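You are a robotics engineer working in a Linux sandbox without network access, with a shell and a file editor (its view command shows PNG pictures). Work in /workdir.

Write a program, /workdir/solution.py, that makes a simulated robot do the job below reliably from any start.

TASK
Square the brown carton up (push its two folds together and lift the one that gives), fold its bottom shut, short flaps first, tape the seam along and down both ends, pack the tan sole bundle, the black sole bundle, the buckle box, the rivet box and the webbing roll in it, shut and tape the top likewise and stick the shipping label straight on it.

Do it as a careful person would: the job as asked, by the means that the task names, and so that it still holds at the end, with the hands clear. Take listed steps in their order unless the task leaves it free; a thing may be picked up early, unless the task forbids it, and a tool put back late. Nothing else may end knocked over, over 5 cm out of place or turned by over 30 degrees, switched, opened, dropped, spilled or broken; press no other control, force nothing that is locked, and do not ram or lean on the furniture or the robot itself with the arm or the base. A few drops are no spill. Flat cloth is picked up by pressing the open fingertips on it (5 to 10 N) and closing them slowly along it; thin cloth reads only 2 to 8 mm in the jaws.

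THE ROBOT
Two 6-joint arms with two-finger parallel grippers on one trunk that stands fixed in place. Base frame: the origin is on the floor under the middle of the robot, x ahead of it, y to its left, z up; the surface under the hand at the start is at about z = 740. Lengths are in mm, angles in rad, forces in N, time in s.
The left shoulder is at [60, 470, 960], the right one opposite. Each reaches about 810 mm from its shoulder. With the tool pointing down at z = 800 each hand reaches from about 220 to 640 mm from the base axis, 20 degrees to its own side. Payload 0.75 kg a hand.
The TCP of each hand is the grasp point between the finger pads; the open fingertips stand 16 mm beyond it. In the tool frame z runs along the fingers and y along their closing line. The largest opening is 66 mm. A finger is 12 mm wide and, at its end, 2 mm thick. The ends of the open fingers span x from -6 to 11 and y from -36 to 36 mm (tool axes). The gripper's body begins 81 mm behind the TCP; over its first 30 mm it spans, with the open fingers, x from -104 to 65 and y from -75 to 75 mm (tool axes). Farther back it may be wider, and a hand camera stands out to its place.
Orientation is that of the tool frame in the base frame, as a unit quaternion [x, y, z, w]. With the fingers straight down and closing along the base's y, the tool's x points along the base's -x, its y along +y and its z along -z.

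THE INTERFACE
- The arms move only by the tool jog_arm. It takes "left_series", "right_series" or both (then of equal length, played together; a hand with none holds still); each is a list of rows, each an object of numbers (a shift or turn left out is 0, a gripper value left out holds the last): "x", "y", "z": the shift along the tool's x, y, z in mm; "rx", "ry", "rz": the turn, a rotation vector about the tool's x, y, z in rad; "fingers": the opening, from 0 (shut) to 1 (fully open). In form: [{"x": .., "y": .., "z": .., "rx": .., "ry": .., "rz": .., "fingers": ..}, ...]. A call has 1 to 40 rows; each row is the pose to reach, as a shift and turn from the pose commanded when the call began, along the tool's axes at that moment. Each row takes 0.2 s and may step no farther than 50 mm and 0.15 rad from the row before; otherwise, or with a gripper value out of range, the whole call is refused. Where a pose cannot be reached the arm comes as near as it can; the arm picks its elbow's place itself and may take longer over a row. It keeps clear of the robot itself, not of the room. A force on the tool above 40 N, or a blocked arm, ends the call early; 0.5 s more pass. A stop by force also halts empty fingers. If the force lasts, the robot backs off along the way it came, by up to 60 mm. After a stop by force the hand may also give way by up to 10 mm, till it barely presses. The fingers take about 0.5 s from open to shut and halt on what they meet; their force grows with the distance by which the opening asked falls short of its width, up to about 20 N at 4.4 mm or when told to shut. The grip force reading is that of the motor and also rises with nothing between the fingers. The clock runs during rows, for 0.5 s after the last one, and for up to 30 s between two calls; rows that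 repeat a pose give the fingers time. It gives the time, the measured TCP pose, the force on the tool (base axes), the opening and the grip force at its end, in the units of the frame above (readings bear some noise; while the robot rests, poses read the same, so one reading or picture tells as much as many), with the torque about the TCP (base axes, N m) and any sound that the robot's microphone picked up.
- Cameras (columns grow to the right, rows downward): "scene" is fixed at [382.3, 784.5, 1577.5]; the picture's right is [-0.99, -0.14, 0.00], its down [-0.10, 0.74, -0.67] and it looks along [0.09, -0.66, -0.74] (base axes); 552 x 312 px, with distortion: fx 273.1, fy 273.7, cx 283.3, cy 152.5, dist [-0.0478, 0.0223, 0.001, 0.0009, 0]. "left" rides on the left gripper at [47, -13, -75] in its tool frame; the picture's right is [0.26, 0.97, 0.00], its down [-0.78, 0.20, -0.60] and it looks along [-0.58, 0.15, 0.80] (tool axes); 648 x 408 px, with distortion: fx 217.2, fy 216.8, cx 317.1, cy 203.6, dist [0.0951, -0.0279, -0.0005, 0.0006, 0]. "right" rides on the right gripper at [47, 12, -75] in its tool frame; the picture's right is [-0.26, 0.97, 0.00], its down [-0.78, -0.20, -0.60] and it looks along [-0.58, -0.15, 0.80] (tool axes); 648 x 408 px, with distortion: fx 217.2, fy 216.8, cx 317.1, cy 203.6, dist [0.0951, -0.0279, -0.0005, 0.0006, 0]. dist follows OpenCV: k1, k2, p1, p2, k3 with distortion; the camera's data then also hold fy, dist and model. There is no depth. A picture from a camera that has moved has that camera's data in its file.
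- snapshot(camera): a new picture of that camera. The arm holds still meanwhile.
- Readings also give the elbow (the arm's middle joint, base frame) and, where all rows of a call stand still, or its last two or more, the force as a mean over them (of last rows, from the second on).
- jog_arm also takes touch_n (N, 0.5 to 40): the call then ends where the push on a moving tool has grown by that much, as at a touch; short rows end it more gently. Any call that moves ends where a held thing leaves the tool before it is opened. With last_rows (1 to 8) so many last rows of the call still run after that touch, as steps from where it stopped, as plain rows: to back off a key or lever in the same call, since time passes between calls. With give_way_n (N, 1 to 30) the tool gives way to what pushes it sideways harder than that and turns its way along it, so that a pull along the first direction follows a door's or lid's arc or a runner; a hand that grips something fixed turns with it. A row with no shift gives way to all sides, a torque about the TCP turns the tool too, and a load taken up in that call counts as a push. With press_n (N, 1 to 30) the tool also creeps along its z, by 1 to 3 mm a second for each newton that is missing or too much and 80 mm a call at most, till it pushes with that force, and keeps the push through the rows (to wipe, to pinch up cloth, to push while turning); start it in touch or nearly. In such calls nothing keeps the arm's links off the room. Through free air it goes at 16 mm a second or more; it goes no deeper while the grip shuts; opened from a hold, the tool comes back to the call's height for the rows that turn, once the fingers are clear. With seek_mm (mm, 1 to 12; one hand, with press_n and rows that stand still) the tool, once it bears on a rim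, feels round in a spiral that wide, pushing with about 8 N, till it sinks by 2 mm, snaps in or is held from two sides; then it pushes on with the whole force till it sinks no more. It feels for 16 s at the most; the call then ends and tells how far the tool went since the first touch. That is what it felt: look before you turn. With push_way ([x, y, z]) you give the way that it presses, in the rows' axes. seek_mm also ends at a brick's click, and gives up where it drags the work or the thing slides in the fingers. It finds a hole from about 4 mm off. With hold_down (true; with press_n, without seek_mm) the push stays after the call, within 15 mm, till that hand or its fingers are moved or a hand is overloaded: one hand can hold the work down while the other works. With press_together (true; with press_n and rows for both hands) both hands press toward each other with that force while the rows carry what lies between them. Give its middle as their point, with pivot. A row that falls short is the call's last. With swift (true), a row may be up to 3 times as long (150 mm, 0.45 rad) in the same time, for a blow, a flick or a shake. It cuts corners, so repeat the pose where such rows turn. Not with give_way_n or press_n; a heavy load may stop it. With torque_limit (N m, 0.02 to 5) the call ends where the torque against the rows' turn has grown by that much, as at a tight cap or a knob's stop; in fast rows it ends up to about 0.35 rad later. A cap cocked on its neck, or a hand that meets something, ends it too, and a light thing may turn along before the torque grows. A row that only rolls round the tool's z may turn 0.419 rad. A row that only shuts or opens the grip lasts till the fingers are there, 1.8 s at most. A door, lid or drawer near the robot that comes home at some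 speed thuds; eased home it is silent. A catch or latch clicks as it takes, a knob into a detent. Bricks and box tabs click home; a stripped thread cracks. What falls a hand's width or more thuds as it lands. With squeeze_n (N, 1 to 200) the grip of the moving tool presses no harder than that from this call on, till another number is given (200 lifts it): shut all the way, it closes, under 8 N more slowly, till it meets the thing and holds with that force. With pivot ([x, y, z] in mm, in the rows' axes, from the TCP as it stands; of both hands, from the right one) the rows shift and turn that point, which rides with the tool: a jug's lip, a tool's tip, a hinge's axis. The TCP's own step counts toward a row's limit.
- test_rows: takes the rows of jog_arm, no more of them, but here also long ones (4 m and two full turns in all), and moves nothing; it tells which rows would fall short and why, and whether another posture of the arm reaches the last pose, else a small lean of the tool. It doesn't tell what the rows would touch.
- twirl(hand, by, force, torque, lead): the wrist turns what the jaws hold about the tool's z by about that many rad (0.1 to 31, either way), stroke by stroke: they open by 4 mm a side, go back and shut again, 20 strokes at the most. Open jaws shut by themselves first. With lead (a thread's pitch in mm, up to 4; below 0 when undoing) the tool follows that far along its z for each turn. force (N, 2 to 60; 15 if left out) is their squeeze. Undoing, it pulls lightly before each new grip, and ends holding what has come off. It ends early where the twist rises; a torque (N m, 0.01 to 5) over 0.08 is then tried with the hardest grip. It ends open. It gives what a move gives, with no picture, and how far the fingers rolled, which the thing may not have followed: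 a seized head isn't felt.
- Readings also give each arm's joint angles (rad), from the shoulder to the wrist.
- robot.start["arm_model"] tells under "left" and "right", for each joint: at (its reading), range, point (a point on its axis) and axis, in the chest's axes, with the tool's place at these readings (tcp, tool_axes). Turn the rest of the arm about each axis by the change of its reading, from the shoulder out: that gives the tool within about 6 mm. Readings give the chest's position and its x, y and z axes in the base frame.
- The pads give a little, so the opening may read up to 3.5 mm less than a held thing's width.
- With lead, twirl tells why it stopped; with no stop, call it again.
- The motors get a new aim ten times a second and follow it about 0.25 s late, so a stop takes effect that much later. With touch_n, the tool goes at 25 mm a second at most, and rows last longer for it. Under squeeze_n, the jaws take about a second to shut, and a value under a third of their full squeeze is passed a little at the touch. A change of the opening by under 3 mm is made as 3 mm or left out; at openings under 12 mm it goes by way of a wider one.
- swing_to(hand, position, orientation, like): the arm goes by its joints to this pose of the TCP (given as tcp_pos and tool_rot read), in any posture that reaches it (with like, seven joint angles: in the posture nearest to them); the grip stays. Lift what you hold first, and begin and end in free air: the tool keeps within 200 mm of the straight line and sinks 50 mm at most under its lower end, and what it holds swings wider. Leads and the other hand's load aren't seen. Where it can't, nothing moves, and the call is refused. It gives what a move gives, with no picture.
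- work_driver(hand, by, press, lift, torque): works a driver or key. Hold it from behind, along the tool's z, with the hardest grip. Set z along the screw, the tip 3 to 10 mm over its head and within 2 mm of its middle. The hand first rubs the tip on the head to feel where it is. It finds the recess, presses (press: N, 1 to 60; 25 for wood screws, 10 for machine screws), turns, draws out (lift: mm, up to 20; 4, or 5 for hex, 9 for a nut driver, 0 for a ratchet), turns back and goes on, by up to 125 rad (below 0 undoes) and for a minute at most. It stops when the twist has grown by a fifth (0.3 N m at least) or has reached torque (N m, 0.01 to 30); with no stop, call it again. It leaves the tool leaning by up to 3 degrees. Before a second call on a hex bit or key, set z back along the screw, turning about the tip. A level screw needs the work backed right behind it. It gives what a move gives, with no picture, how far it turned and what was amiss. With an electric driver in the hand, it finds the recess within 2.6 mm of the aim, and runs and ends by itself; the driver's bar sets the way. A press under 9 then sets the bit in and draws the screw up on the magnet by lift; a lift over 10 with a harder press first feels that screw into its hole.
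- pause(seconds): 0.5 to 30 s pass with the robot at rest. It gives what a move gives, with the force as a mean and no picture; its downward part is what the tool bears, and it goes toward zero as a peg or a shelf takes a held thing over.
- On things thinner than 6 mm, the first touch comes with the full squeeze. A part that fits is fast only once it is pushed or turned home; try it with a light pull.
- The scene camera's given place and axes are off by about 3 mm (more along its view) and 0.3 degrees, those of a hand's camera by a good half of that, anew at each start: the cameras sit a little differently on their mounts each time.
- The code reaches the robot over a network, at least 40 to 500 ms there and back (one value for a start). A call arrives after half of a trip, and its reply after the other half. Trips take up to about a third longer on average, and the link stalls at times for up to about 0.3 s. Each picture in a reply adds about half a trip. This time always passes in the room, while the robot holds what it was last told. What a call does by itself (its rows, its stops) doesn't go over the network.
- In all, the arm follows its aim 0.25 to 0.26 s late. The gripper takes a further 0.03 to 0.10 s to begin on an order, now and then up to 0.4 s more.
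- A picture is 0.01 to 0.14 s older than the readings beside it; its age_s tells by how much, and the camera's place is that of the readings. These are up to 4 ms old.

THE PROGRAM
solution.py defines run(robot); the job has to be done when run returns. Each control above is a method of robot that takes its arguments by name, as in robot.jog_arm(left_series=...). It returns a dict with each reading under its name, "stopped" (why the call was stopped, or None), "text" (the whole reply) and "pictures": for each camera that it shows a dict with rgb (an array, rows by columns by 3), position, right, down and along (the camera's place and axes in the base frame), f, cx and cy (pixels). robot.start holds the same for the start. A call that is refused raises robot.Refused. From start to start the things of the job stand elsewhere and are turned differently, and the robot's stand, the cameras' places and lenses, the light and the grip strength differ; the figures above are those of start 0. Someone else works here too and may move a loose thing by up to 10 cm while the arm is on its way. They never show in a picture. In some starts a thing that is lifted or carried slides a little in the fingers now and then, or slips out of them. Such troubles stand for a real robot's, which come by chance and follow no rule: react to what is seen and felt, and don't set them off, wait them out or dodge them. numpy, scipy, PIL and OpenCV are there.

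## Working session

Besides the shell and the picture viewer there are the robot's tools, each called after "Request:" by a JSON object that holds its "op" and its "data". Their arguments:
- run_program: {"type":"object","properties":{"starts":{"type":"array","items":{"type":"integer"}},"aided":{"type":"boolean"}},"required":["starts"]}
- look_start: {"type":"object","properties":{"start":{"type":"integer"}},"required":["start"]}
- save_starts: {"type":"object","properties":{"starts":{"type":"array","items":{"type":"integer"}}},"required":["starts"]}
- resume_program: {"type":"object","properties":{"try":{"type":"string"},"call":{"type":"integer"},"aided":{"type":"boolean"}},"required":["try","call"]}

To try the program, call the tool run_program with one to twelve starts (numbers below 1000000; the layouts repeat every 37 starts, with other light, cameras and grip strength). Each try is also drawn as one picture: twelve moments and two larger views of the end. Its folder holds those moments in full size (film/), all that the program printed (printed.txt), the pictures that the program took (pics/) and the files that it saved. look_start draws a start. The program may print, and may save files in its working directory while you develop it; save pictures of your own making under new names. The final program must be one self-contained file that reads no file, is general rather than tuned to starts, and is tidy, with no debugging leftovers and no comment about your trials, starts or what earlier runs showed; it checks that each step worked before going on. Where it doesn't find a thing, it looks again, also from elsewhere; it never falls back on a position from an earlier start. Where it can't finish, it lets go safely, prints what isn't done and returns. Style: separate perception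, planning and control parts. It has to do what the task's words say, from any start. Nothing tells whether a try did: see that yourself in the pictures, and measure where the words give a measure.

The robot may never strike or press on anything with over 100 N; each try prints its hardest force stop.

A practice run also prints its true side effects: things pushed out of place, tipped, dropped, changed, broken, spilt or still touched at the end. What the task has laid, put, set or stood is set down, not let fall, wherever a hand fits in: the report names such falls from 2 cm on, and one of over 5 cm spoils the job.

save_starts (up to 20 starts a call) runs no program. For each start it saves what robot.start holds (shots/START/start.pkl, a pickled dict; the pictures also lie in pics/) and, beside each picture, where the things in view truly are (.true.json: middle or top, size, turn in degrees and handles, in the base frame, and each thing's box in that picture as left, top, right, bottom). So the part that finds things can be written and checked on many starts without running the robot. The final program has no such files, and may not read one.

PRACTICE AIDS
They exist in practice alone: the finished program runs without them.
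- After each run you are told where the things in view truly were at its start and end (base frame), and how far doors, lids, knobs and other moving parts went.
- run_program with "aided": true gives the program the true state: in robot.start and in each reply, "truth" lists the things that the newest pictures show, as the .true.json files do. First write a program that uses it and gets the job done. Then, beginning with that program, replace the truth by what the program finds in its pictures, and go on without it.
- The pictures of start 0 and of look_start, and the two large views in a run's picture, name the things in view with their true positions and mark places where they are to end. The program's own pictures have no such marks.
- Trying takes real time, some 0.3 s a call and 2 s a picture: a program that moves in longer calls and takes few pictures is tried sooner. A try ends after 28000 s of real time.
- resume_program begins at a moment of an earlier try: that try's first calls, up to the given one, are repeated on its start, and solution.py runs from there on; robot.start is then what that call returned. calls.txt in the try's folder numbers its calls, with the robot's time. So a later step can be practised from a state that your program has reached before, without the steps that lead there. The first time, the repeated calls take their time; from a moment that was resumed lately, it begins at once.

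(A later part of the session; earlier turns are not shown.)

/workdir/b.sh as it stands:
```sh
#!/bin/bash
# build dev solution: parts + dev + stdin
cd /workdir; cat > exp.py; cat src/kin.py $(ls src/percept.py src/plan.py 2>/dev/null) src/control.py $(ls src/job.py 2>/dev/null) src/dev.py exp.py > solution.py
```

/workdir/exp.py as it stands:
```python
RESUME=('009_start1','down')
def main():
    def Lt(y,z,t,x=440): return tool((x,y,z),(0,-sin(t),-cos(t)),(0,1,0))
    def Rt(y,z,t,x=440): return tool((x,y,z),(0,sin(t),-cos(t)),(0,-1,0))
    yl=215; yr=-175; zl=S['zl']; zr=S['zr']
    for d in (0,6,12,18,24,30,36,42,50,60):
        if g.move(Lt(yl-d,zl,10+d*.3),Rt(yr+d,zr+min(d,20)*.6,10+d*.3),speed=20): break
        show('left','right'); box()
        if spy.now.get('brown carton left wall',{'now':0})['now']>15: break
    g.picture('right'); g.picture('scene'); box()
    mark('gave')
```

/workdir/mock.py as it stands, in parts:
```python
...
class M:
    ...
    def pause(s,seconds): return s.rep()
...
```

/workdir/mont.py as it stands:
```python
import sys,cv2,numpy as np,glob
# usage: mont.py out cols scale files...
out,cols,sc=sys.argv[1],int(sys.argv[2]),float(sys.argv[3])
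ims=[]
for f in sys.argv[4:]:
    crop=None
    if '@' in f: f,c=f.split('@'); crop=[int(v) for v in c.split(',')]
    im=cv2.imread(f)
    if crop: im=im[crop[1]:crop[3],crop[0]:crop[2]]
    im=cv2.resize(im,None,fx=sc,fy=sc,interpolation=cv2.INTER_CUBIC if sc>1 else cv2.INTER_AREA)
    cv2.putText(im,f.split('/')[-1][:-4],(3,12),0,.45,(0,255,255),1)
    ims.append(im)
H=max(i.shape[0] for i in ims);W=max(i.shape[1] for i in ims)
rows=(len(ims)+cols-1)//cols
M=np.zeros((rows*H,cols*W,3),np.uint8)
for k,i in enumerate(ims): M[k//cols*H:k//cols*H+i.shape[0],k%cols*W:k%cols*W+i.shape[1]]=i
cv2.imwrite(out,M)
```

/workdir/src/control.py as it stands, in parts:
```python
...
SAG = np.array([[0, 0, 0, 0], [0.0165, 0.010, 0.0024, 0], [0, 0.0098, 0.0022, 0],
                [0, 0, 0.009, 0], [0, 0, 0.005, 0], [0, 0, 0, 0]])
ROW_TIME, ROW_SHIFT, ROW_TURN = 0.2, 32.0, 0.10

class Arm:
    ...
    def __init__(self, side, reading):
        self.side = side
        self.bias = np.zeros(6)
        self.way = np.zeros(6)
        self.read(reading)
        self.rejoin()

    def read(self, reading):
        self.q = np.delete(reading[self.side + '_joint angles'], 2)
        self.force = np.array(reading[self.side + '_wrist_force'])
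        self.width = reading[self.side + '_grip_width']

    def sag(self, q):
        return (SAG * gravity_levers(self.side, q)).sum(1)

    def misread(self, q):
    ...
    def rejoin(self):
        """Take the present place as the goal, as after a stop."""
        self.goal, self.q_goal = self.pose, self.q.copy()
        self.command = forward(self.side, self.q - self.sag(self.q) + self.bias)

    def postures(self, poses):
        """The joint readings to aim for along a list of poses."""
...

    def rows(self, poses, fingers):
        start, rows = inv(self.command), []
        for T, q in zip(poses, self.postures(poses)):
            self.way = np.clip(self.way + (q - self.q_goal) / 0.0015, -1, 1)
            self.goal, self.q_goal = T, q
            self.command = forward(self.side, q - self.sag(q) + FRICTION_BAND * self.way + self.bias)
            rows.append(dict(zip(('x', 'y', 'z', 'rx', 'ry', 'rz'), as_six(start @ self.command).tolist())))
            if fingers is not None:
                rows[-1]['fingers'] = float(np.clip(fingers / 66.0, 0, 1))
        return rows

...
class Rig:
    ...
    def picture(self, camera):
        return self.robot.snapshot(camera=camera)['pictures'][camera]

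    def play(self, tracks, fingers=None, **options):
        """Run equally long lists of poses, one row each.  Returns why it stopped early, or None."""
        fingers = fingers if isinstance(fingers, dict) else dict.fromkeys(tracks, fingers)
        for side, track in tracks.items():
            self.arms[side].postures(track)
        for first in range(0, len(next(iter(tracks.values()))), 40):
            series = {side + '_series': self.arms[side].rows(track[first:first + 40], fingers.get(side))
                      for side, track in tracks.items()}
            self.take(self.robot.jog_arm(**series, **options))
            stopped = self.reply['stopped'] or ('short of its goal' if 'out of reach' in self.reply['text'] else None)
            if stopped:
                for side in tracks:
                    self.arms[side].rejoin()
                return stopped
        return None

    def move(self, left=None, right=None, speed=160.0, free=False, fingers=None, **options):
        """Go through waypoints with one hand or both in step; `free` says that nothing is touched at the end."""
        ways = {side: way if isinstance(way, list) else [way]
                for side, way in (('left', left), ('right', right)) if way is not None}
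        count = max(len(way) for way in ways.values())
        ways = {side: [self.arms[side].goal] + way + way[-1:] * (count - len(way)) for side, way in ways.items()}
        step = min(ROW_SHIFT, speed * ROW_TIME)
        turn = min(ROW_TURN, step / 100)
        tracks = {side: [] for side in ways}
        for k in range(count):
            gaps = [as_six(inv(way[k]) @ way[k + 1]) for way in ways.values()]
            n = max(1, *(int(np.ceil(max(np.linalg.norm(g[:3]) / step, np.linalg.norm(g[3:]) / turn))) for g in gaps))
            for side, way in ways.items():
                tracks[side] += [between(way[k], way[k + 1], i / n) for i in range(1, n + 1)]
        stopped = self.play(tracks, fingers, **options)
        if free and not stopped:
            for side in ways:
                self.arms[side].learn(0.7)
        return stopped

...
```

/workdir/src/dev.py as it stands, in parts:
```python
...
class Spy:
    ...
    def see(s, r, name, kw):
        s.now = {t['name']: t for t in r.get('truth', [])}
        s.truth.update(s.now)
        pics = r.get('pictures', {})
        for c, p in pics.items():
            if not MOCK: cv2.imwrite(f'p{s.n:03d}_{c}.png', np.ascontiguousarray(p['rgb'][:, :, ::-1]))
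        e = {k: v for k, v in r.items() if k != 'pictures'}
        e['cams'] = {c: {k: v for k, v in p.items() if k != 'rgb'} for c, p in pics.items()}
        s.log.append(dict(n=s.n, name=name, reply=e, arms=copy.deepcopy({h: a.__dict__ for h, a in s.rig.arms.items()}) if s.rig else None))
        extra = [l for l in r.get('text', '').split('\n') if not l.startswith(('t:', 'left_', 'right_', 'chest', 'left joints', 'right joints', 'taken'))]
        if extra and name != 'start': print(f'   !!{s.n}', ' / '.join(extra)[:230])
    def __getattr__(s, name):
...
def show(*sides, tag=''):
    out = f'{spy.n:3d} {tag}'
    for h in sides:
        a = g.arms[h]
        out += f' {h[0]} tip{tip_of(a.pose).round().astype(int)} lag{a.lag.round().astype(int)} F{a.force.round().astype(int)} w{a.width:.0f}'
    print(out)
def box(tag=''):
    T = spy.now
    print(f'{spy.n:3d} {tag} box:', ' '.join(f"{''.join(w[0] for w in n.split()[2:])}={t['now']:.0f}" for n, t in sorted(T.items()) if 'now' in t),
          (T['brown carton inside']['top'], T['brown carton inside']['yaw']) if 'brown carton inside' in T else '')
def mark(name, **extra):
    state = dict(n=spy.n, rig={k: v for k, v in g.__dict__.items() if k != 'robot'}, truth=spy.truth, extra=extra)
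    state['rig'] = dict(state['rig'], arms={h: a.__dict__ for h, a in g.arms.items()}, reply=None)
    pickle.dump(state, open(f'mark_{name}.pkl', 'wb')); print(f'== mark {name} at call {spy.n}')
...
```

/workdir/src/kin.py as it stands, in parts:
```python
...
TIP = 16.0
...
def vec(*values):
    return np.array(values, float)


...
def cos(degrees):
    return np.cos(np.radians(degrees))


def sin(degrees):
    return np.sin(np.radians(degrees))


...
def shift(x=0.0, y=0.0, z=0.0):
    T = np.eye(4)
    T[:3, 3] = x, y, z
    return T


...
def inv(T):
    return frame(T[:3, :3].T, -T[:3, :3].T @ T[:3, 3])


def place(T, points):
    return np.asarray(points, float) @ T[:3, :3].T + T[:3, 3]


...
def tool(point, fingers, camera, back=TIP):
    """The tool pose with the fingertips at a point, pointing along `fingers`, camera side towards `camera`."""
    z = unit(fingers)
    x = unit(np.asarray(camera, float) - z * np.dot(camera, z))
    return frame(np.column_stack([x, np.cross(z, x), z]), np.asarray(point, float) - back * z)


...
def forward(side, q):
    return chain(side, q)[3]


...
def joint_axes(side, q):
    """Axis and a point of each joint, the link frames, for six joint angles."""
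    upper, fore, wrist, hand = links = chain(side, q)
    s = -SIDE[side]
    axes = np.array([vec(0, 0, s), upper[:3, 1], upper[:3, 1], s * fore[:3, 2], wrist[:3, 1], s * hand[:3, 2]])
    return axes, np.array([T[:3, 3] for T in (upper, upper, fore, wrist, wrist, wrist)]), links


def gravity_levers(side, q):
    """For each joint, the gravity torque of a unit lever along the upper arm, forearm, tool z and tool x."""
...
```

```bash
cd /workdir; python3 - <<'E'
s=open('src/control.py').read()
s=s.replace("ROW_TIME,","COMPLIANCE = vec(0.0105, 0.0035, 0.003, 0.022, 0.0125, 0.012)\nROW_TIME,")
s=s.replace("        self.way = np.zeros(6)\n","        self.way = np.zeros(6)\n        self.push = np.zeros(3)\n        self.push_at = vec(0, 0, TIP)\n        self.weight, self.weight_at = 0.0, np.zeros(3)\n")
s=s.replace('''        return (SAG * gravity_levers(self.side, q)).sum(1)
''','''        """How far the joints yield to gravity, to the load and to the push that the hand is to give."""
        axes, points, links = joint_axes(self.side, q)
        torque = (np.cross(axes, place(links[3], self.push_at) - points) @ self.push
                  + np.cross(axes, place(links[3], self.weight_at) - points)[:, 2] * self.weight) / 1000
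        return (SAG * gravity_levers(self.side, q)).sum(1) - COMPLIANCE * torque
''')
s=s.replace('''    def rows(self, poses, fingers):
        start, rows = inv(self.command), []
        for T, q in zip(poses, self.postures(poses)):
''','''    def rows(self, poses, pushes, fingers):
        start, rows = inv(self.command), []
        for T, q, self.push in zip(poses, self.postures(poses), pushes):
''')
s=s.replace("self.goal, self.q_goal = self.pose, self.q.copy()\n        self.command = forward(self.side, self.q - self.sag(self.q) + self.bias)","self.goal, self.q_goal, self.push = self.pose, self.q.copy(), np.zeros(3)\n        self.command = forward(self.side, self.q)")
s=s.replace("self.rejoin()\n\n    def read","self.rejoin()\n        self.command = forward(side, self.q - self.sag(self.q))\n\n    def read")
s=s.replace('''    def play(self, tracks, fingers=None, **options):
        """Run equally long lists of poses, one row each.  Returns why it stopped early, or None."""
        fingers = fingers if isinstance(fingers, dict) else dict.fromkeys(tracks, fingers)
        for side, track in tracks.items():
            self.arms[side].postures(track)
''','''    def play(self, tracks, fingers=None, push=None, **options):
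        """Run equally long lists of poses, one row each.  Returns why it stopped early, or None.

        `push` gives, for a hand, the force that it is to exert by the last row, or one for each row."""
        fingers = fingers if isinstance(fingers, dict) else dict.fromkeys(tracks, fingers)
        pushes = {}
        for side, track in tracks.items():
            arm = self.arms[side]
            arm.postures(track)
            wanted = np.array((push or {}).get(side, arm.push), float)
            pushes[side] = wanted if wanted.ndim == 2 else np.linspace(arm.push, wanted, len(track) + 1)[1:]
''')
s=s.replace("self.arms[side].rows(track[first:first + 40], fingers.get(side))","self.arms[side].rows(track[first:first + 40], pushes[side][first:],\n                                                              fingers.get(side))")
s=s.replace("def move(self, left=None, right=None, speed=160.0, free=False, fingers=None, **options):","def move(self, left=None, right=None, speed=160.0, free=False, fingers=None, rows=1, **options):")
s=s.replace("n = max(1, *(int","n = max(rows, *(int")
open('src/control.py','w').write(s)
s=open('src/dev.py').read()
s=s.replace("if extra and name != 'start'","extra=[l for l in extra if l and not (l.startswith('stops so far') and not r['stopped'])]\n        if extra and name != 'start'")
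s+='''
def ang():
    for n, t in spy.now.items():
        if n.endswith(('left wall', 'right wall')): return t['now']
        if n.endswith('back wall'): return 180 - t['now']
    return -1
'''
open('src/dev.py','w').write(s)
E
./b.sh <<'E'
RESUME=('009_start1','down')
def main():
    yl=210; yr=-170; zl=S['zl']-2; zr=S['zr']-2
    def Lc(y,z,t,x=402): return tool((x,y,z),(0,-sin(t),-cos(t)),(-1,0,0))
    def Rc(y,z,t,x=402): return tool((x,y,z),(0,sin(t),-cos(t)),(-1,0,0))
    g.move(shift(z=100)@L.goal,shift(z=100)@R.goal)
    for tr,hr,dy in ((20,9,0),(0,2,5),(17,2,3)):
        g.move(Lc(yl+12,800,25),Rc(yr-14,800,tr),fingers=0,free=True,push={'left':(0,0,0),'right':(0,0,0)})
        g.move(Lc(yl+12,zl+8,25),Rc(yr-14,zr+hr+6,tr),free=True)
        g.move(Lc(yl+12,zl+1,25),Rc(yr-14,zr+hr,tr),speed=20)
        g.move(Lc(yl+1,zl+1,25),Rc(yr-1-dy,zr+hr,tr),speed=20); show('left','right')
        for f,up in ((5,0),(12,0),(12,10),(20,10),(27,10),(33,10),(33,20)):
            if g.move(Lc(yl+1,zl+1,25),Rc(yr-1-dy,zr+hr+up,tr),speed=20,rows=4,push={'left':(0,-f,0),'right':(0,f,0)}): break
            show('left','right',tag=f'{f} ang {ang()}')
            if ang()>6: break
        g.picture('right'); g.picture('left'); box()
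        if ang()>6: break
        g.move(Lc(yl+1,zl+1,25),Rc(yr-1-dy,zr+hr,tr),rows=5,push={'left':(0,0,0),'right':(0,0,0)})
        g.move(Lc(yl+12,zl+5,25),Rc(yr-14,zr+hr+4,tr))
    mark('gave')
E
python3 mock.py 1 2>&1 | grep -i -E "trouble|error|LONG"
```

```text
(no output)
```

Request:
{"op": "resume_program", "data": {"try": "runs/009_start1", "call": 11, "aided": true}}

```text
start 1: the program ran to its end; ended at 73 s after 46 calls; force stops 0; side effects: carton back bottom is still touched; tape gun is still touched; picture: runs/011_start1/film.png
truly, at the start (base frame, mm): tan sole bundle middle [405.0, -250.0, 768.0], turned -87.0 degrees; brown carton inside top [395.0, 100.0, 823.0], turned -90.0 degrees; black sole bundle middle [405.0, -340.0, 768.0], turned -87.0 degrees; buckle box middle [560.0, -242.0, 767.0], turned -94.0 degrees; rivet box middle [560.0, -320.0, 765.0], turned -94.0 degrees; webbing roll middle [545.0, -403.0, 761.0], turned -90.0 degrees; shipping label middle [525.0, 460.0, 824.0], turned -90.0 degrees; brown carton right bottom flap middle [353.0, -90.0, 745.0], turned to -0.0 degrees (shut 90.0, open 0.0); brown carton back bottom flap middle [349.0, -60.0, 751.0], turned to 0.0 degrees (shut 90.0, open 0.0); brown carton back wall middle [440.0, -60.0, 751.0], turned to 178.0 degrees (shut 90.0, open 0.0); sample board middle [470.0, -325.0, 744.0], turned -90.0 degrees; brown carton left bottom flap middle [353.0, 130.0, 748.0], turned to 0.0 degrees (shut 90.0, open 0.0); brown carton front bottom flap middle [349.0, 100.0, 742.0], turned to 0.0 degrees (shut 90.0, open 0.0); brown carton back top flap middle [531.0, -60.0, 751.0], turned to 0.0 degrees (shut 90.0, open 0.0); brown carton left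 wall middle [440.0, 130.0, 748.0], turned to 2.0 degrees (shut 90.0, open 0.0); brown carton left top flap middle [527.0, 130.0, 748.0], turned to 0.0 degrees (shut 90.0, open 0.0)
truly, at the end (base frame, mm): tan sole bundle middle [405.0, -250.0, 768.0], turned -87.0 degrees; brown carton inside top [406.0, 62.0, 827.0], turned -88.0 degrees; black sole bundle middle [405.0, -340.0, 768.0], turned -87.0 degrees; buckle box middle [560.0, -242.0, 767.0], turned -94.0 degrees; rivet box middle [560.0, -320.0, 765.0], turned -94.0 degrees; webbing roll middle [545.0, -403.0, 761.0], turned -90.0 degrees; shipping label middle [525.0, 460.0, 824.0], turned -90.0 degrees; brown carton back bottom flap middle [365.0, -97.0, 749.0], turned to 0.4 degrees (shut 90.0, open 0.0); brown carton back wall middle [456.0, -94.0, 749.0], turned to 178.0 degrees (shut 90.0, open 0.0); red tape gun middle [449.0, 300.0, 778.0], turned 4.0 degrees; brown carton left bottom flap middle [362.0, 93.0, 753.0], turned to 0.0 degrees (shut 90.0, open 0.0); brown carton left wall middle [450.0, 96.0, 753.0], turned to 2.0 degrees (shut 90.0, open 0.0); sample board middle [470.0, -325.0, 744.0], turned -90.0 degrees; brown carton front bottom flap middle [359.0, 63.0, 746.0], turned to 0.0 degrees (shut 90.0, open 0.0); tape and label board middle [460.0, 385.0, 744.0], turned -90.0 degrees; brown carton back top flap middle [548.0, -91.0, 749.0], turned to 0.0 degrees (shut 90.0, open 0.0)
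truly, parts that move: brown carton right bottom flap turns from 90 (shut) to 0 (open) degrees: -0 at the start, -0 to -0 on the way, 0 at the end; brown carton back bottom flap turns from 90 (shut) to 0 (open) degrees: 0 at the start, 0 to 0.4 on the way, 0.4 at the end; brown carton back wall turns from 90 (shut) to 0 (open) degrees: 178 at the start, 174.3 to 178 on the way, 178 at the end; brown carton left bottom flap turns from 90 (shut) to 0 (open) degrees: 0 at the start, 0 to 0 on the way, 0 at the end; brown carton front bottom flap turns from 90 (shut) to 0 (open) degrees: 0 at the start, 0 to 0 on the way, 0 at the end; brown carton back top flap turns from 90 (shut) to 0 (open) degrees: 0 at the start, 0 to 0 on the way, 0 at the end; brown carton left wall turns from 90 (shut) to 0 (open) degrees: 2 at the start, 2 to 5.7 on the way, 2 at the end; brown carton left top flap turns from 90 (shut) to 0 (open) degrees: 0 at the start, 0 to 0 on the way, 0 at the end
] lag[ 1 -1  1] F[-2 22  1] w0 r tip[ 403 -171  760] lag[ 1  0 -1] F[  3 -20  -2] w0
 21 27 ang 5.6 l tip[402 210 743] lag[ 0 -1  0] F[-2 26  3] w0 r tip[ 403 -171  761] lag[1 0 0] F[  4 -24  -2] w0
 22 33 ang 5.7 l tip[402 210 743] lag[ 0 -1  0] F[-2 32  2] w0 r tip[ 404 -171  761] lag[2 0 0] F[  4 -29   0] w0
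   !!23 stops so far: 1 / stopped in row 4 (right hand): the arm was blocked; the commanded pose is now the measured one
 25  box: bbf=0 bw=176 fbf=0 lbf=0 ltf=0 lw=4 rbf=-0 
 31  l tip[402 211 743] lag[0 0 0] F[-3  2  1] w0 r tip[ 406 -178  747] lag[ 4 -2  3] F[-4 -5  3] w0
 32 5 ang 2.0 l tip[402 208 743] lag[ 0 -3  0] F[-1  6  2] w0 r tip[ 405 -173  747] lag[3 3 4] F[-2 -5  5] w0
 33 12 ang 2.0 l tip[401 204 744] lag[-1 -7  1] F[-2  7  3] w0 r tip[ 396 -155  749] lag[-6 21  5] F[-1 -2  0] w0
 34 12 ang 2.0 l tip[400 202 745] lag[-2 -9  2] F[-2  6  5] w0 r tip[ 394 -151  757] lag[-8 25  4] F[ 0  0 -2] w0
 35 20 ang 2.0 l tip[391 184 749] lag[-11 -27   5] F[-2  2  1] w0 r tip[ 386 -137  761] lag[-16  39   7] F[ 0  0 -3] w0
 36 27 ang 2.0 l tip[381 169 750] lag[-21 -42   7] F[-1  1  0] w0 r tip[ 380 -123  764] lag[-22  53  10] F[ 0 -1 -4] w0
 37 33 ang 2.0 l tip[373 160 751] lag[-29 -51   8] F[-2  1  0] w0 r tip[ 374 -109  768] lag[-28  67  15] F[ 1  1 -2] w0
 38 33 ang 2.0 l tip[374 160 751] lag[-28 -51   8] F[-2  2  0] w0 r tip[ 374 -109  778] lag[-28  67  14] F[ 1  0 -2] w0
 40  box: bbf=0 btf=0 bw=178 fbf=0 ftf=0 lbf=0 ltf=0 lw=2 
 46  l tip[401 210 743] lag[-1 -1  0] F[-3  3  2] w0 r tip[ 406 -174  748] lag[4 0 4] F[-3 -4  7] w0
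 47 5 ang 2.0 l tip[397 203 743] lag[-5 -8  0] F[-2  2  2] w0 r tip[ 401 -164  748] lag[-1 10  5] F[-2 -3  3] w0
 48 12 ang 2.0 l tip[394 195 744] lag[ -8 -16   1] F[-4  4  3] w0 r tip[ 393 -152  749] lag[-9 22  5] F[-2 -2  1] w0
 49 12 ang 2.0 l tip[394 195 744] lag[ -8 -16   1] F[-2  5  2] w0 r tip[ 394 -151  758] lag[-8 23  4] F[ 2  1 -3] w0
 50 20 ang 2.0 l tip[393 189 748] lag[ -9 -22   4] F[-2  7  6] w0 r tip[ 386 -139  760] lag[-16  35   7] F[ 1  1 -2] w0
 51 27 ang 2.0 l tip[380 169 751] lag[-22 -42   8] F[-3  0  0] w0 r tip[ 378 -128  763] lag[-24  46  10] F[ 0  0 -2] w0
 52 33 ang 2.0 l tip[374 159 752] lag[-28 -52   9] F[-2  1  1] w0 r tip[ 373 -118  766] lag[-29  56  12] F[ 0  0 -2] w0
 53 33 ang 2.0 l tip[374 159 752] lag[-28 -52   9] F[-3  2  1] w0 r tip[ 373 -116  776] lag[-29  58  12] F[-1  0 -3] w0
 55  box: bbf=0 btf=0 bw=178 fbf=0 lbf=0 ltf=0 lw=2 ([402.0, 76.0, 823.0], -87.0)
== mark gave at call 57
```

```bash
cd /workdir; head -8 runs/011_start1/printed.txt | cut -c1-200; P=runs/011_start1; python3 mont.py v/a.png 2 1 $P/p0{24,25}_*.png
```

```text
 16  l tip[401 211 744] lag[-1  0  1] F[-4  3  2] w0 r tip[ 402 -171  751] lag[0 0 0] F[-3 -2 -1] w0
 17 5 ang 2.0 l tip[402 210 744] lag[ 0 -1  1] F[-4  8  2] w0 r tip[ 402 -172  750] lag[ 0 -1 -1] F[-1 -8  2] w0
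 18 12 ang 2.0 l tip[403 210 744] lag[ 1 -1  1] F[-1 12  2] w0 r tip[ 403 -172  750] lag[ 1 -1  0] F[  0 -13   2] w0
 19 12 ang 2.0 l tip[403 210 744] lag[ 1 -1  1] F[-1 12  0] w0 r tip[ 404 -172  759] lag[ 2 -1 -2] F[  2 -12  -3] w0
 20 20 ang 5.4 l tip[403 210 744] lag[ 1 -1  1] F[-2 22  1] w0 r tip[ 403 -171  760] lag[ 1  0 -1] F[  3 -20  -2] w0
 21 27 ang 5.6 l tip[402 210 743] lag[ 0 -1  0] F[-2 26  3] w0 r tip[ 403 -171  761] lag[1 0 0] F[  4 -24  -2] w0
 22 33 ang 5.7 l tip[402 210 743] lag[ 0 -1  0] F[-2 32  2] w0 r tip[ 404 -171  761] lag[2 0 0] F[  4 -29   0] w0
   !!23 stops so far: 1 / stopped in row 4 (right hand): the arm was blocked; the commanded pose is now the measured one
```

View /workdir/v/a.png

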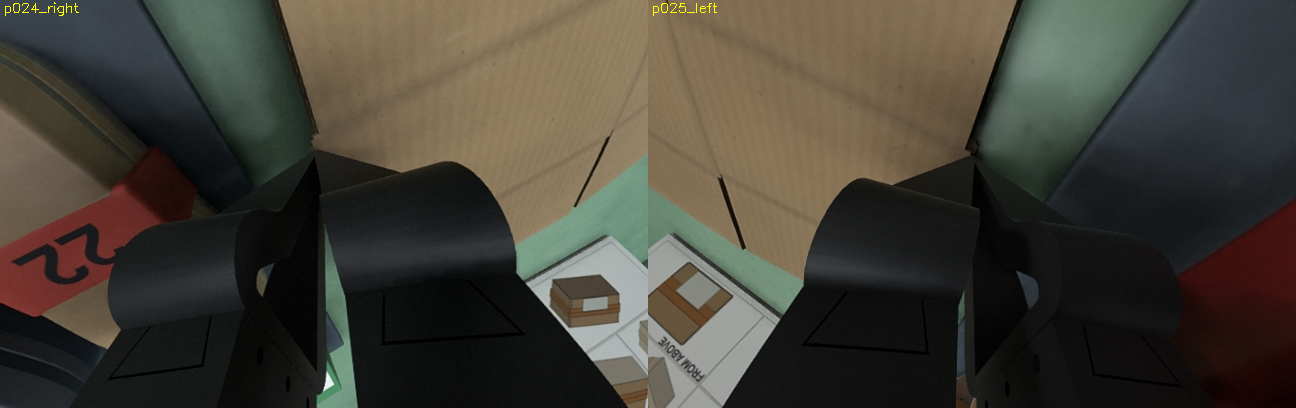

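```bash
cd /workdir; ./b.sh <<'E'
RESUME=('009_start1','down')
def main():
    yl=210; yr=-170; zl=S['zl']-2; zr=S['zr']-2; x=430
    def Lc(y,z,t): return tool((x-28,y,z),(0,-sin(t),-cos(t)),(-1,0,0))
    def Rc(y,z,t): return tool((x-28,y,z),(0,sin(t),-cos(t)),(-1,0,0))
    g.move(shift(z=100)@L.goal,shift(z=100)@R.goal)
    tr,hr=20,9
    g.move(Lc(yl+12,800,25),Rc(yr-14,800,tr),fingers=0,free=True)
    g.move(Lc(yl+12,zl+8,25),Rc(yr-14,zr+hr+6,tr),free=True)
    g.move(Lc(yl+12,zl+1,25),Rc(yr-14,zr+hr,tr),speed=20)
    g.move(Lc(yl+1,zl+1,25),Rc(yr-1,zr+hr,tr),speed=20); show('left','right')
    def at(a,f,**k):
        y1=yl+1-120*(1-cos(a)); y2=y1-222-160*cos(a)
        g.move(Lc(y1,zl+1.5,np.interp(a,(50,80),(25,42))),Rc(y2,zr+hr+160*(sin(a)-sin(2)),tr),speed=30,push={'left':(0,-f,0),'right':(0,f,0)},**k)
        show('left','right',tag=f'{a} {f} ang {ang()}')
    at(2,8,rows=2); at(5,8); 
    for f in (10,12,14,16,18,20): at(5,f)
    at(10,15); at(15,10); at(22,7); at(30,5); at(40,5); at(50,5); at(60,5); at(70,5); at(80,5); at(90,5); box()
    g.picture('scene'); g.picture('left')
    mark('up')
    at(85,0); at(75,0); at(65,0); box()
    g.move(right=shift(y=-30,z=40)@R.goal,speed=40); box()
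    spy.pause(seconds=5); box()
    g.picture('scene')
E
python3 mock.py 1 2>&1 | grep -i -E "trouble|error|LONG"
```

```text
(no output)
```

Request:
{"op": "resume_program", "data": {"try": "runs/009_start1", "call": 11, "aided": true}}

```text
start 1: the program ran to its end; ended at 57 s after 31 calls; force stops 0; side effects: carton left is still touched; carton left bottom is still touched; picture: runs/012_start1/film.png
truly, at the start (base frame, mm): tan sole bundle middle [405.0, -250.0, 768.0], turned -87.0 degrees; brown carton inside top [395.0, 100.0, 823.0], turned -90.0 degrees; black sole bundle middle [405.0, -340.0, 768.0], turned -87.0 degrees; buckle box middle [560.0, -242.0, 767.0], turned -94.0 degrees; rivet box middle [560.0, -320.0, 765.0], turned -94.0 degrees; webbing roll middle [545.0, -403.0, 761.0], turned -90.0 degrees; shipping label middle [525.0, 460.0, 824.0], turned -90.0 degrees; brown carton right bottom flap middle [353.0, -90.0, 745.0], turned to -0.0 degrees (shut 90.0, open 0.0); brown carton back bottom flap middle [349.0, -60.0, 751.0], turned to 0.0 degrees (shut 90.0, open 0.0); brown carton back wall middle [440.0, -60.0, 751.0], turned to 178.0 degrees (shut 90.0, open 0.0); sample board middle [470.0, -325.0, 744.0], turned -90.0 degrees; brown carton left bottom flap middle [353.0, 130.0, 748.0], turned to 0.0 degrees (shut 90.0, open 0.0); brown carton front bottom flap middle [349.0, 100.0, 742.0], turned to 0.0 degrees (shut 90.0, open 0.0); brown carton back top flap middle [531.0, -60.0, 751.0], turned to 0.0 degrees (shut 90.0, open 0.0); brown carton left wall middle [440.0, 130.0, 748.0], turned to 2.0 degrees (shut 90.0, open 0.0); brown carton left top flap middle [527.0, 130.0, 748.0], turned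 to 0.0 degrees (shut 90.0, open 0.0)
truly, at the end (base frame, mm): brown carton middle [445.0, 105.0, 742.0], turned -91.0 degrees; tan sole bundle middle [405.0, -254.0, 768.0], turned -86.0 degrees; brown carton inside top [400.0, 105.0, 823.0], turned -91.0 degrees; black sole bundle middle [406.0, -344.0, 768.0], turned -86.0 degrees; buckle box middle [559.0, -244.0, 767.0], turned -93.0 degrees; rivet box middle [560.0, -322.0, 765.0], turned -93.0 degrees; webbing roll middle [546.0, -406.0, 761.0], turned -89.0 degrees; shipping label middle [525.0, 460.0, 824.0], turned -90.0 degrees; brown carton left bottom flap middle [358.0, 136.0, 748.0], turned to 0.0 degrees (shut 90.0, open 0.0); brown carton left wall middle [445.0, 135.0, 748.0], turned to 2.0 degrees (shut 90.0, open 0.0); brown carton front bottom flap middle [354.0, 106.0, 742.0], turned to 0.0 degrees (shut 90.0, open 0.0); brown carton left top flap middle [533.0, 134.0, 748.0], turned to 0.0 degrees (shut 90.0, open 0.0); brown carton front top flap middle [536.0, 104.0, 742.0], turned to 0.0 degrees (shut 90.0, open 0.0); red tape gun middle [453.0, 309.0, 778.0], turned 1.0 degrees; brown carton back wall middle [443.0, -55.0, 751.0], turned to 178.0 degrees (shut 90.0, open 0.0); brown carton back bottom flap middle [352.0, -54.0, 751.0], turned to 0.0 degrees (shut 90.0, open 0.0)
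truly, parts that move: brown carton right bottom flap turns from 90 (shut) to 0 (open) degrees: -0 at the start, -0 to -0 on the way, -0 at the end; brown carton back bottom flap turns from 90 (shut) to 0 (open) degrees: 0 at the start, 0 to 0 on the way, 0 at the end; brown carton back wall turns from 90 (shut) to 0 (open) degrees: 178 at the start, 178 to 178 on the way, 178 at the end; brown carton left bottom flap turns from 90 (shut) to 0 (open) degrees: 0 at the start, 0 to 0 on the way, 0 at the end; brown carton front bottom flap turns from 90 (shut) to 0 (open) degrees: 0 at the start, 0 to 0 on the way, 0 at the end; brown carton back top flap turns from 90 (shut) to 0 (open) degrees: 0 at the start, 0 to 0 on the way, 0 at the end; brown carton left wall turns from 90 (shut) to 0 (open) degrees: 2 at the start, 2 to 2 on the way, 2 at the end; brown carton left top flap turns from 90 (shut) to 0 (open) degrees: 0 at the start, 0 to 0 on the way, 0 at the end
 -3] w0
 20 5 12 ang 2.0 l tip[398 197 747] lag[ -4 -13   4] F[-1  6  5] w0 r tip[ 394 -149  765] lag[-8 22  6] F[ 3  1 -3] w0
 21 5 14 ang 2.0 l tip[393 188 748] lag[ -9 -22   5] F[-2  1  0] w0 r tip[ 392 -146  766] lag[-10  25   7] F[ 2  0 -2] w0
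 22 5 16 ang 2.0 l tip[390 184 749] lag[-12 -27   5] F[-2  2  0] w0 r tip[ 390 -143  766] lag[-12  28   7] F[ 1  0 -2] w0
 23 5 18 ang 2.0 l tip[388 181 750] lag[-14 -30   6] F[-1  1 -1] w0 r tip[ 387 -140  766] lag[-15  31   7] F[ 0 -1 -3] w0
 24 5 20 ang 2.0 l tip[386 177 751] lag[-16 -33   7] F[-1  2 -1] w0 r tip[ 385 -138  768] lag[-17  33   8] F[ 0  0 -3] w0
 25 10 15 ang 2.0 l tip[389 179 750] lag[-13 -30   6] F[-2  0  2] w0 r tip[ 388 -141  779] lag[-14  29   7] F[ 0  1 -2] w0
 26 15 10 ang 2.0 l tip[392 184 749] lag[-10 -23   5] F[-4  2  2] w0 r tip[ 390 -148  790] lag[-12  22   3] F[ 0  0 -2] w0
 27 22 7 ang 2.0 l tip[395 185 748] lag[ -7 -17   5] F[-4  3  5] w0 r tip[ 393 -153  806] lag[-9 15  1] F[ 0  0 -3] w0
 28 30 5 ang 2.0 l tip[398 184 748] lag[ -4 -11   5] F[-5  4  5] w0 r tip[ 394 -153  827] lag[-8 13  2] F[ 0  1 -4] w0
 29 40 5 ang 2.0 l tip[402 176 749] lag[ 0 -7  5] F[-3  5  6] w0 r tip[ 397 -152  849] lag[-5  9  1] F[ 0  0 -3] w0
 30 50 5 ang 2.0 l tip[403 161 749] lag[ 1 -7  5] F[-3  4  5] w0 r tip[ 397 -148  869] lag[-5  9  1] F[ 0  0 -3] w0
 31 60 5 ang 2.0 l tip[403 143 750] lag[ 1 -8  6] F[1 0 4] w0 r tip[ 397 -141  886] lag[-5 10  2] F[ 0 -2 -4] w0
 32 70 5 ang 2.0 l tip[404 127 751] lag[ 2 -5  7] F[-2  4  5] w0 r tip[ 396 -136  896] lag[-6  9  1] F[ 0  0 -3] w0
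 33 80 5 ang 2.0 l tip[404 106 751] lag[ 2 -6  7] F[-2  5  6] w0 r tip[ 397 -129  905] lag[-5  9  3] F[-3 -3 -1] w0
 34 90 5 ang 2.0 l tip[405  85 751] lag[ 3 -6  8] F[-2  5  6] w0 r tip[ 396 -122  908] lag[-6  9  3] F[-4 -4  0] w0
 34  box: bbf=0 btf=0 bw=178 fbf=0 lbf=0 ltf=0 lw=2 rw=2 ([402.0, 60.0, 823.0], -89.0)
== mark up at call 36
 37 85 0 ang 2.0 l tip[401  92 751] lag[-1 -9  8] F[ 3 -4  2] w0 r tip[ 402 -134  905] lag[0 1 0] F[ 5  3 -1] w0
 38 75 0 ang 2.0 l tip[401 112 751] lag[ -1 -10   7] F[ 2 -5  2] w0 r tip[ 402 -141  899] lag[ 0  1 -1] F[ 4  5 -1] w0
 39 65 0 ang 2.0 l tip[402 133 751] lag[ 0 -8  7] F[ 3 -5  2] w0 r tip[ 401 -147  889] lag[-1  0 -2] F[2 2 0] w0
 39  box: bbf=0 bw=178 fbf=0 ftf=0 lbf=0 ltf=0 lw=2 rw=2 ([400.0, 103.0, 823.0], -91.0)
 40  box: bbf=0 bw=178 fbf=0 ftf=0 lbf=0 ltf=0 lw=2 ([400.0, 104.0, 823.0], -91.0)
 41  box: bbf=0 bw=178 fbf=0 ftf=0 lbf=0 ltf=0 lw=2 ([400.0, 105.0, 823.0], -91.0)
```

```bash
cd /workdir; head -12 $(ls -d runs/* | tail -1)/printed.txt | cut -c1-150
```

```text
 16  l tip[401 211 743] lag[-1  0  0] F[-4  3  1] w0 r tip[ 402 -171  751] lag[0 0 0] F[-3 -2 -1] w0
 17 2 8 ang 2.0 l tip[402 211 743] lag[0 0 0] F[-2 10  0] w0 r tip[ 404 -171  751] lag[2 0 1] F[  0 -10   1] w0
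 18 5 8 ang 2.0 l tip[399 201 745] lag[-3 -9  1] F[-3  6  4] w0 r tip[ 395 -156  761] lag[-7 15  2] F[-1  0 -3] w0
 19 5 10 ang 2.0 l tip[398 199 746] lag[ -4 -11   3] F[-2  5  2] w0 r tip[ 394 -154  763] lag[-8 17  4] F[-1 -1 -3] w0
 20 5 12 ang 2.0 l tip[398 197 747] lag[ -4 -13   4] F[-1  6  5] w0 r tip[ 394 -149  765] lag[-8 22  6] F[ 3  1 -3] w0
 21 5 14 ang 2.0 l tip[393 188 748] lag[ -9 -22   5] F[-2  1  0] w0 r tip[ 392 -146  766] lag[-10  25   7] F[ 2  0 -2] w0
 22 5 16 ang 2.0 l tip[390 184 749] lag[-12 -27   5] F[-2  2  0] w0 r tip[ 390 -143  766] lag[-12  28   7] F[ 1  0 -2] w0
 23 5 18 ang 2.0 l tip[388 181 750] lag[-14 -30   6] F[-1  1 -1] w0 r tip[ 387 -140  766] lag[-15  31   7] F[ 0 -1 -3] w0
 24 5 20 ang 2.0 l tip[386 177 751] lag[-16 -33   7] F[-1  2 -1] w0 r tip[ 385 -138  768] lag[-17  33   8] F[ 0  0 -3] w0
 25 10 15 ang 2.0 l tip[389 179 750] lag[-13 -30   6] F[-2  0  2] w0 r tip[ 388 -141  779] lag[-14  29   7] F[ 0  1 -2] w0
 26 15 10 ang 2.0 l tip[392 184 749] lag[-10 -23   5] F[-4  2  2] w0 r tip[ 390 -148  790] lag[-12  22   3] F[ 0  0 -2] w0
 27 22 7 ang 2.0 l tip[395 185 748] lag[ -7 -17   5] F[-4  3  5] w0 r tip[ 393 -153  806] lag[-9 15  1] F[ 0  0 -3] w0
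```

```bash
cd /workdir && ls && cat b.sh && cat src/kin.py
```

```text
an1.py
an2.py
an3.py
an4.py
b.sh
exp.py
lib0.py
mock.py
mont.py
pics
plot.py
runs
shots
solution.py
src
start0
truthutil.py
v
#!/bin/bash
# build dev solution: parts + dev + stdin
cd /workdir; cat > exp.py; cat src/kin.py $(ls src/percept.py src/plan.py 2>/dev/null) src/control.py $(ls src/job.py 2>/dev/null) src/dev.py exp.py > solution.py
import numpy as np
import cv2
from scipy.optimize import least_squares
from scipy.spatial.transform import Rotation

# ======================================================================
# Geometry.  Poses are 4 x 4 matrices in mm; angles are degrees, except joint angles.
# ======================================================================

SIDE = {'left': 1.0, 'right': -1.0}
UPPER_ARM, FOREARM, HAND, ELBOW_OFFSET, REACH = 305.8, 300.0, 199.7, 0.1965, 596.0
TIP = 16.0
JOINT_RANGE = np.array([[-3.054, 3.054], [-1.815, 1.221], [0.035, 3.106],
                        [-3.054, 3.054], [-1.832, 2.199], [-3.054, 3.054]])


class Trouble(Exception):
    """A step cannot be carried out or did not work."""


def vec(*values):
    return np.array(values, float)


def unit(v):
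    return np.asarray(v, float) / np.linalg.norm(v)


def cos(degrees):
    return np.cos(np.radians(degrees))


def sin(degrees):
    return np.sin(np.radians(degrees))


def wrap(angle, period=360.0):
    return (angle + period / 2) % period - period / 2


def shift(x=0.0, y=0.0, z=0.0):
    T = np.eye(4)
    T[:3, 3] = x, y, z
    return T


def spin(axis, degrees):
    T = np.eye(4)
    a, b = (axis + 1) % 3, (axis + 2) % 3
    T[a, a] = T[b, b] = cos(degrees)
    T[b, a] = sin(degrees)
    T[a, b] = -T[b, a]
    return T


def rx(degrees):
    return spin(0, degrees)


def ry(degrees):
    return spin(1, degrees)


def rz(degrees):
    return spin(2, degrees)


def frame(R, p):
    T = np.eye(4)
    T[:3, :3], T[:3, 3] = R, p
    return T


def inv(T):
    return frame(T[:3, :3].T, -T[:3, :3].T @ T[:3, 3])


def place(T, points):
    return np.asarray(points, float) @ T[:3, :3].T + T[:3, 3]


def nudge(six):
    """The pose for a shift and a rotation vector."""
    return frame(cv2.Rodrigues(np.array(six[3:], float))[0], six[:3])


def as_six(T):
    return np.r_[T[:3, 3], Rotation.from_matrix(T[:3, :3]).as_rotvec()]


def heading(T):
    return float(np.degrees(np.arctan2(T[1, 0], T[0, 0])))


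def tool(point, fingers, camera, back=TIP):
    """The tool pose with the fingertips at a point, pointing along `fingers`, camera side towards `camera`."""
    z = unit(fingers)
    x = unit(np.asarray(camera, float) - z * np.dot(camera, z))
    return frame(np.column_stack([x, np.cross(z, x), z]), np.asarray(point, float) - back * z)


def tip_of(T):
    return T[:3, 3] + TIP * T[:3, 2]


def shoulder(side):
    return vec(60.0, 470.0 * SIDE[side], 960.0)


def chain(side, q):
    """Frames of the upper arm, forearm, rolled forearm and tool for six joint angles."""
    s, d = -SIDE[side], np.degrees(q)
    upper = shift(*shoulder(side)) @ rz(s * d[0]) @ ry(d[1] + np.degrees(ELBOW_OFFSET))
    fore = upper @ shift(z=UPPER_ARM) @ ry(d[2] - np.degrees(ELBOW_OFFSET))
    wrist = fore @ shift(z=FOREARM) @ rz(s * d[3])
    return upper, fore, wrist, wrist @ ry(d[4]) @ rz(s * d[5]) @ shift(z=HAND)


def forward(side, q):
    return chain(side, q)[3]


def inverse(side, T):
    """Both wrist solutions (elbow up) for a tool pose; none when it is out of reach."""
    s = -SIDE[side]
    w = T[:3, 3] - T[:3, 2] * HAND - shoulder(side)
    reach = np.linalg.norm(w)
    if not 120 < reach < REACH:
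        return []
    c = (reach ** 2 - UPPER_ARM ** 2 - FOREARM ** 2) / (2 * UPPER_ARM * FOREARM)
    bend = np.arccos(c)
    upper = np.arctan2(np.hypot(w[0], w[1]), w[2]) - np.arctan2(FOREARM * np.sin(bend), UPPER_ARM + FOREARM * c)
    waist = np.arctan2(w[1], w[0])
    M = (rz(np.degrees(waist)) @ ry(np.degrees(upper + bend))).T @ frame(T[:3, :3], 0)
    pitch = np.arccos(np.clip(M[2, 2], -1, 1))
    return [vec(s * waist, upper - ELBOW_OFFSET, bend + ELBOW_OFFSET, s * np.arctan2(k * M[1, 2], k * M[0, 2]),
                k * pitch, s * np.arctan2(k * M[2, 1], -k * M[2, 0])) for k in (1, -1)]


def nearest_posture(side, T, q):
    """The joint angles for a pose that follow on from q without a jump, or None."""
    found = [q + wrap(a - q, 2 * np.pi) for a in inverse(side, T)]
    return min(found, key=lambda a: np.abs(a - q).sum()) if found else None


def joint_margin(q):
    return float(min((q - JOINT_RANGE[:, 0]).min(), (JOINT_RANGE[:, 1] - q).min()))


def joint_axes(side, q):
    """Axis and a point of each joint, the link frames, for six joint angles."""
    upper, fore, wrist, hand = links = chain(side, q)
    s = -SIDE[side]
    axes = np.array([vec(0, 0, s), upper[:3, 1], upper[:3, 1], s * fore[:3, 2], wrist[:3, 1], s * hand[:3, 2]])
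    return axes, np.array([T[:3, 3] for T in (upper, upper, fore, wrist, wrist, wrist)]), links


def gravity_levers(side, q):
    """For each joint, the gravity torque of a unit lever along the upper arm, forearm, tool z and tool x."""
    axes, _, (upper, fore, _, hand) = joint_axes(side, q)
    along = np.array([upper[:3, 2], fore[:3, 2], hand[:3, 2], hand[:3, 0]])
    levers = axes @ np.cross(along, vec(0, 0, -1)).T
    levers[2:, 0] = levers[3:, 1] = 0
    return levers


def between(A, B, share, about=TIP):
    """A pose part of the way from A to B, with the point `about` mm beyond the TCP going straight."""
    A, B = A @ shift(z=about), B @ shift(z=about)
    return A @ nudge(as_six(inv(A) @ B) * share) @ shift(z=-about)
```

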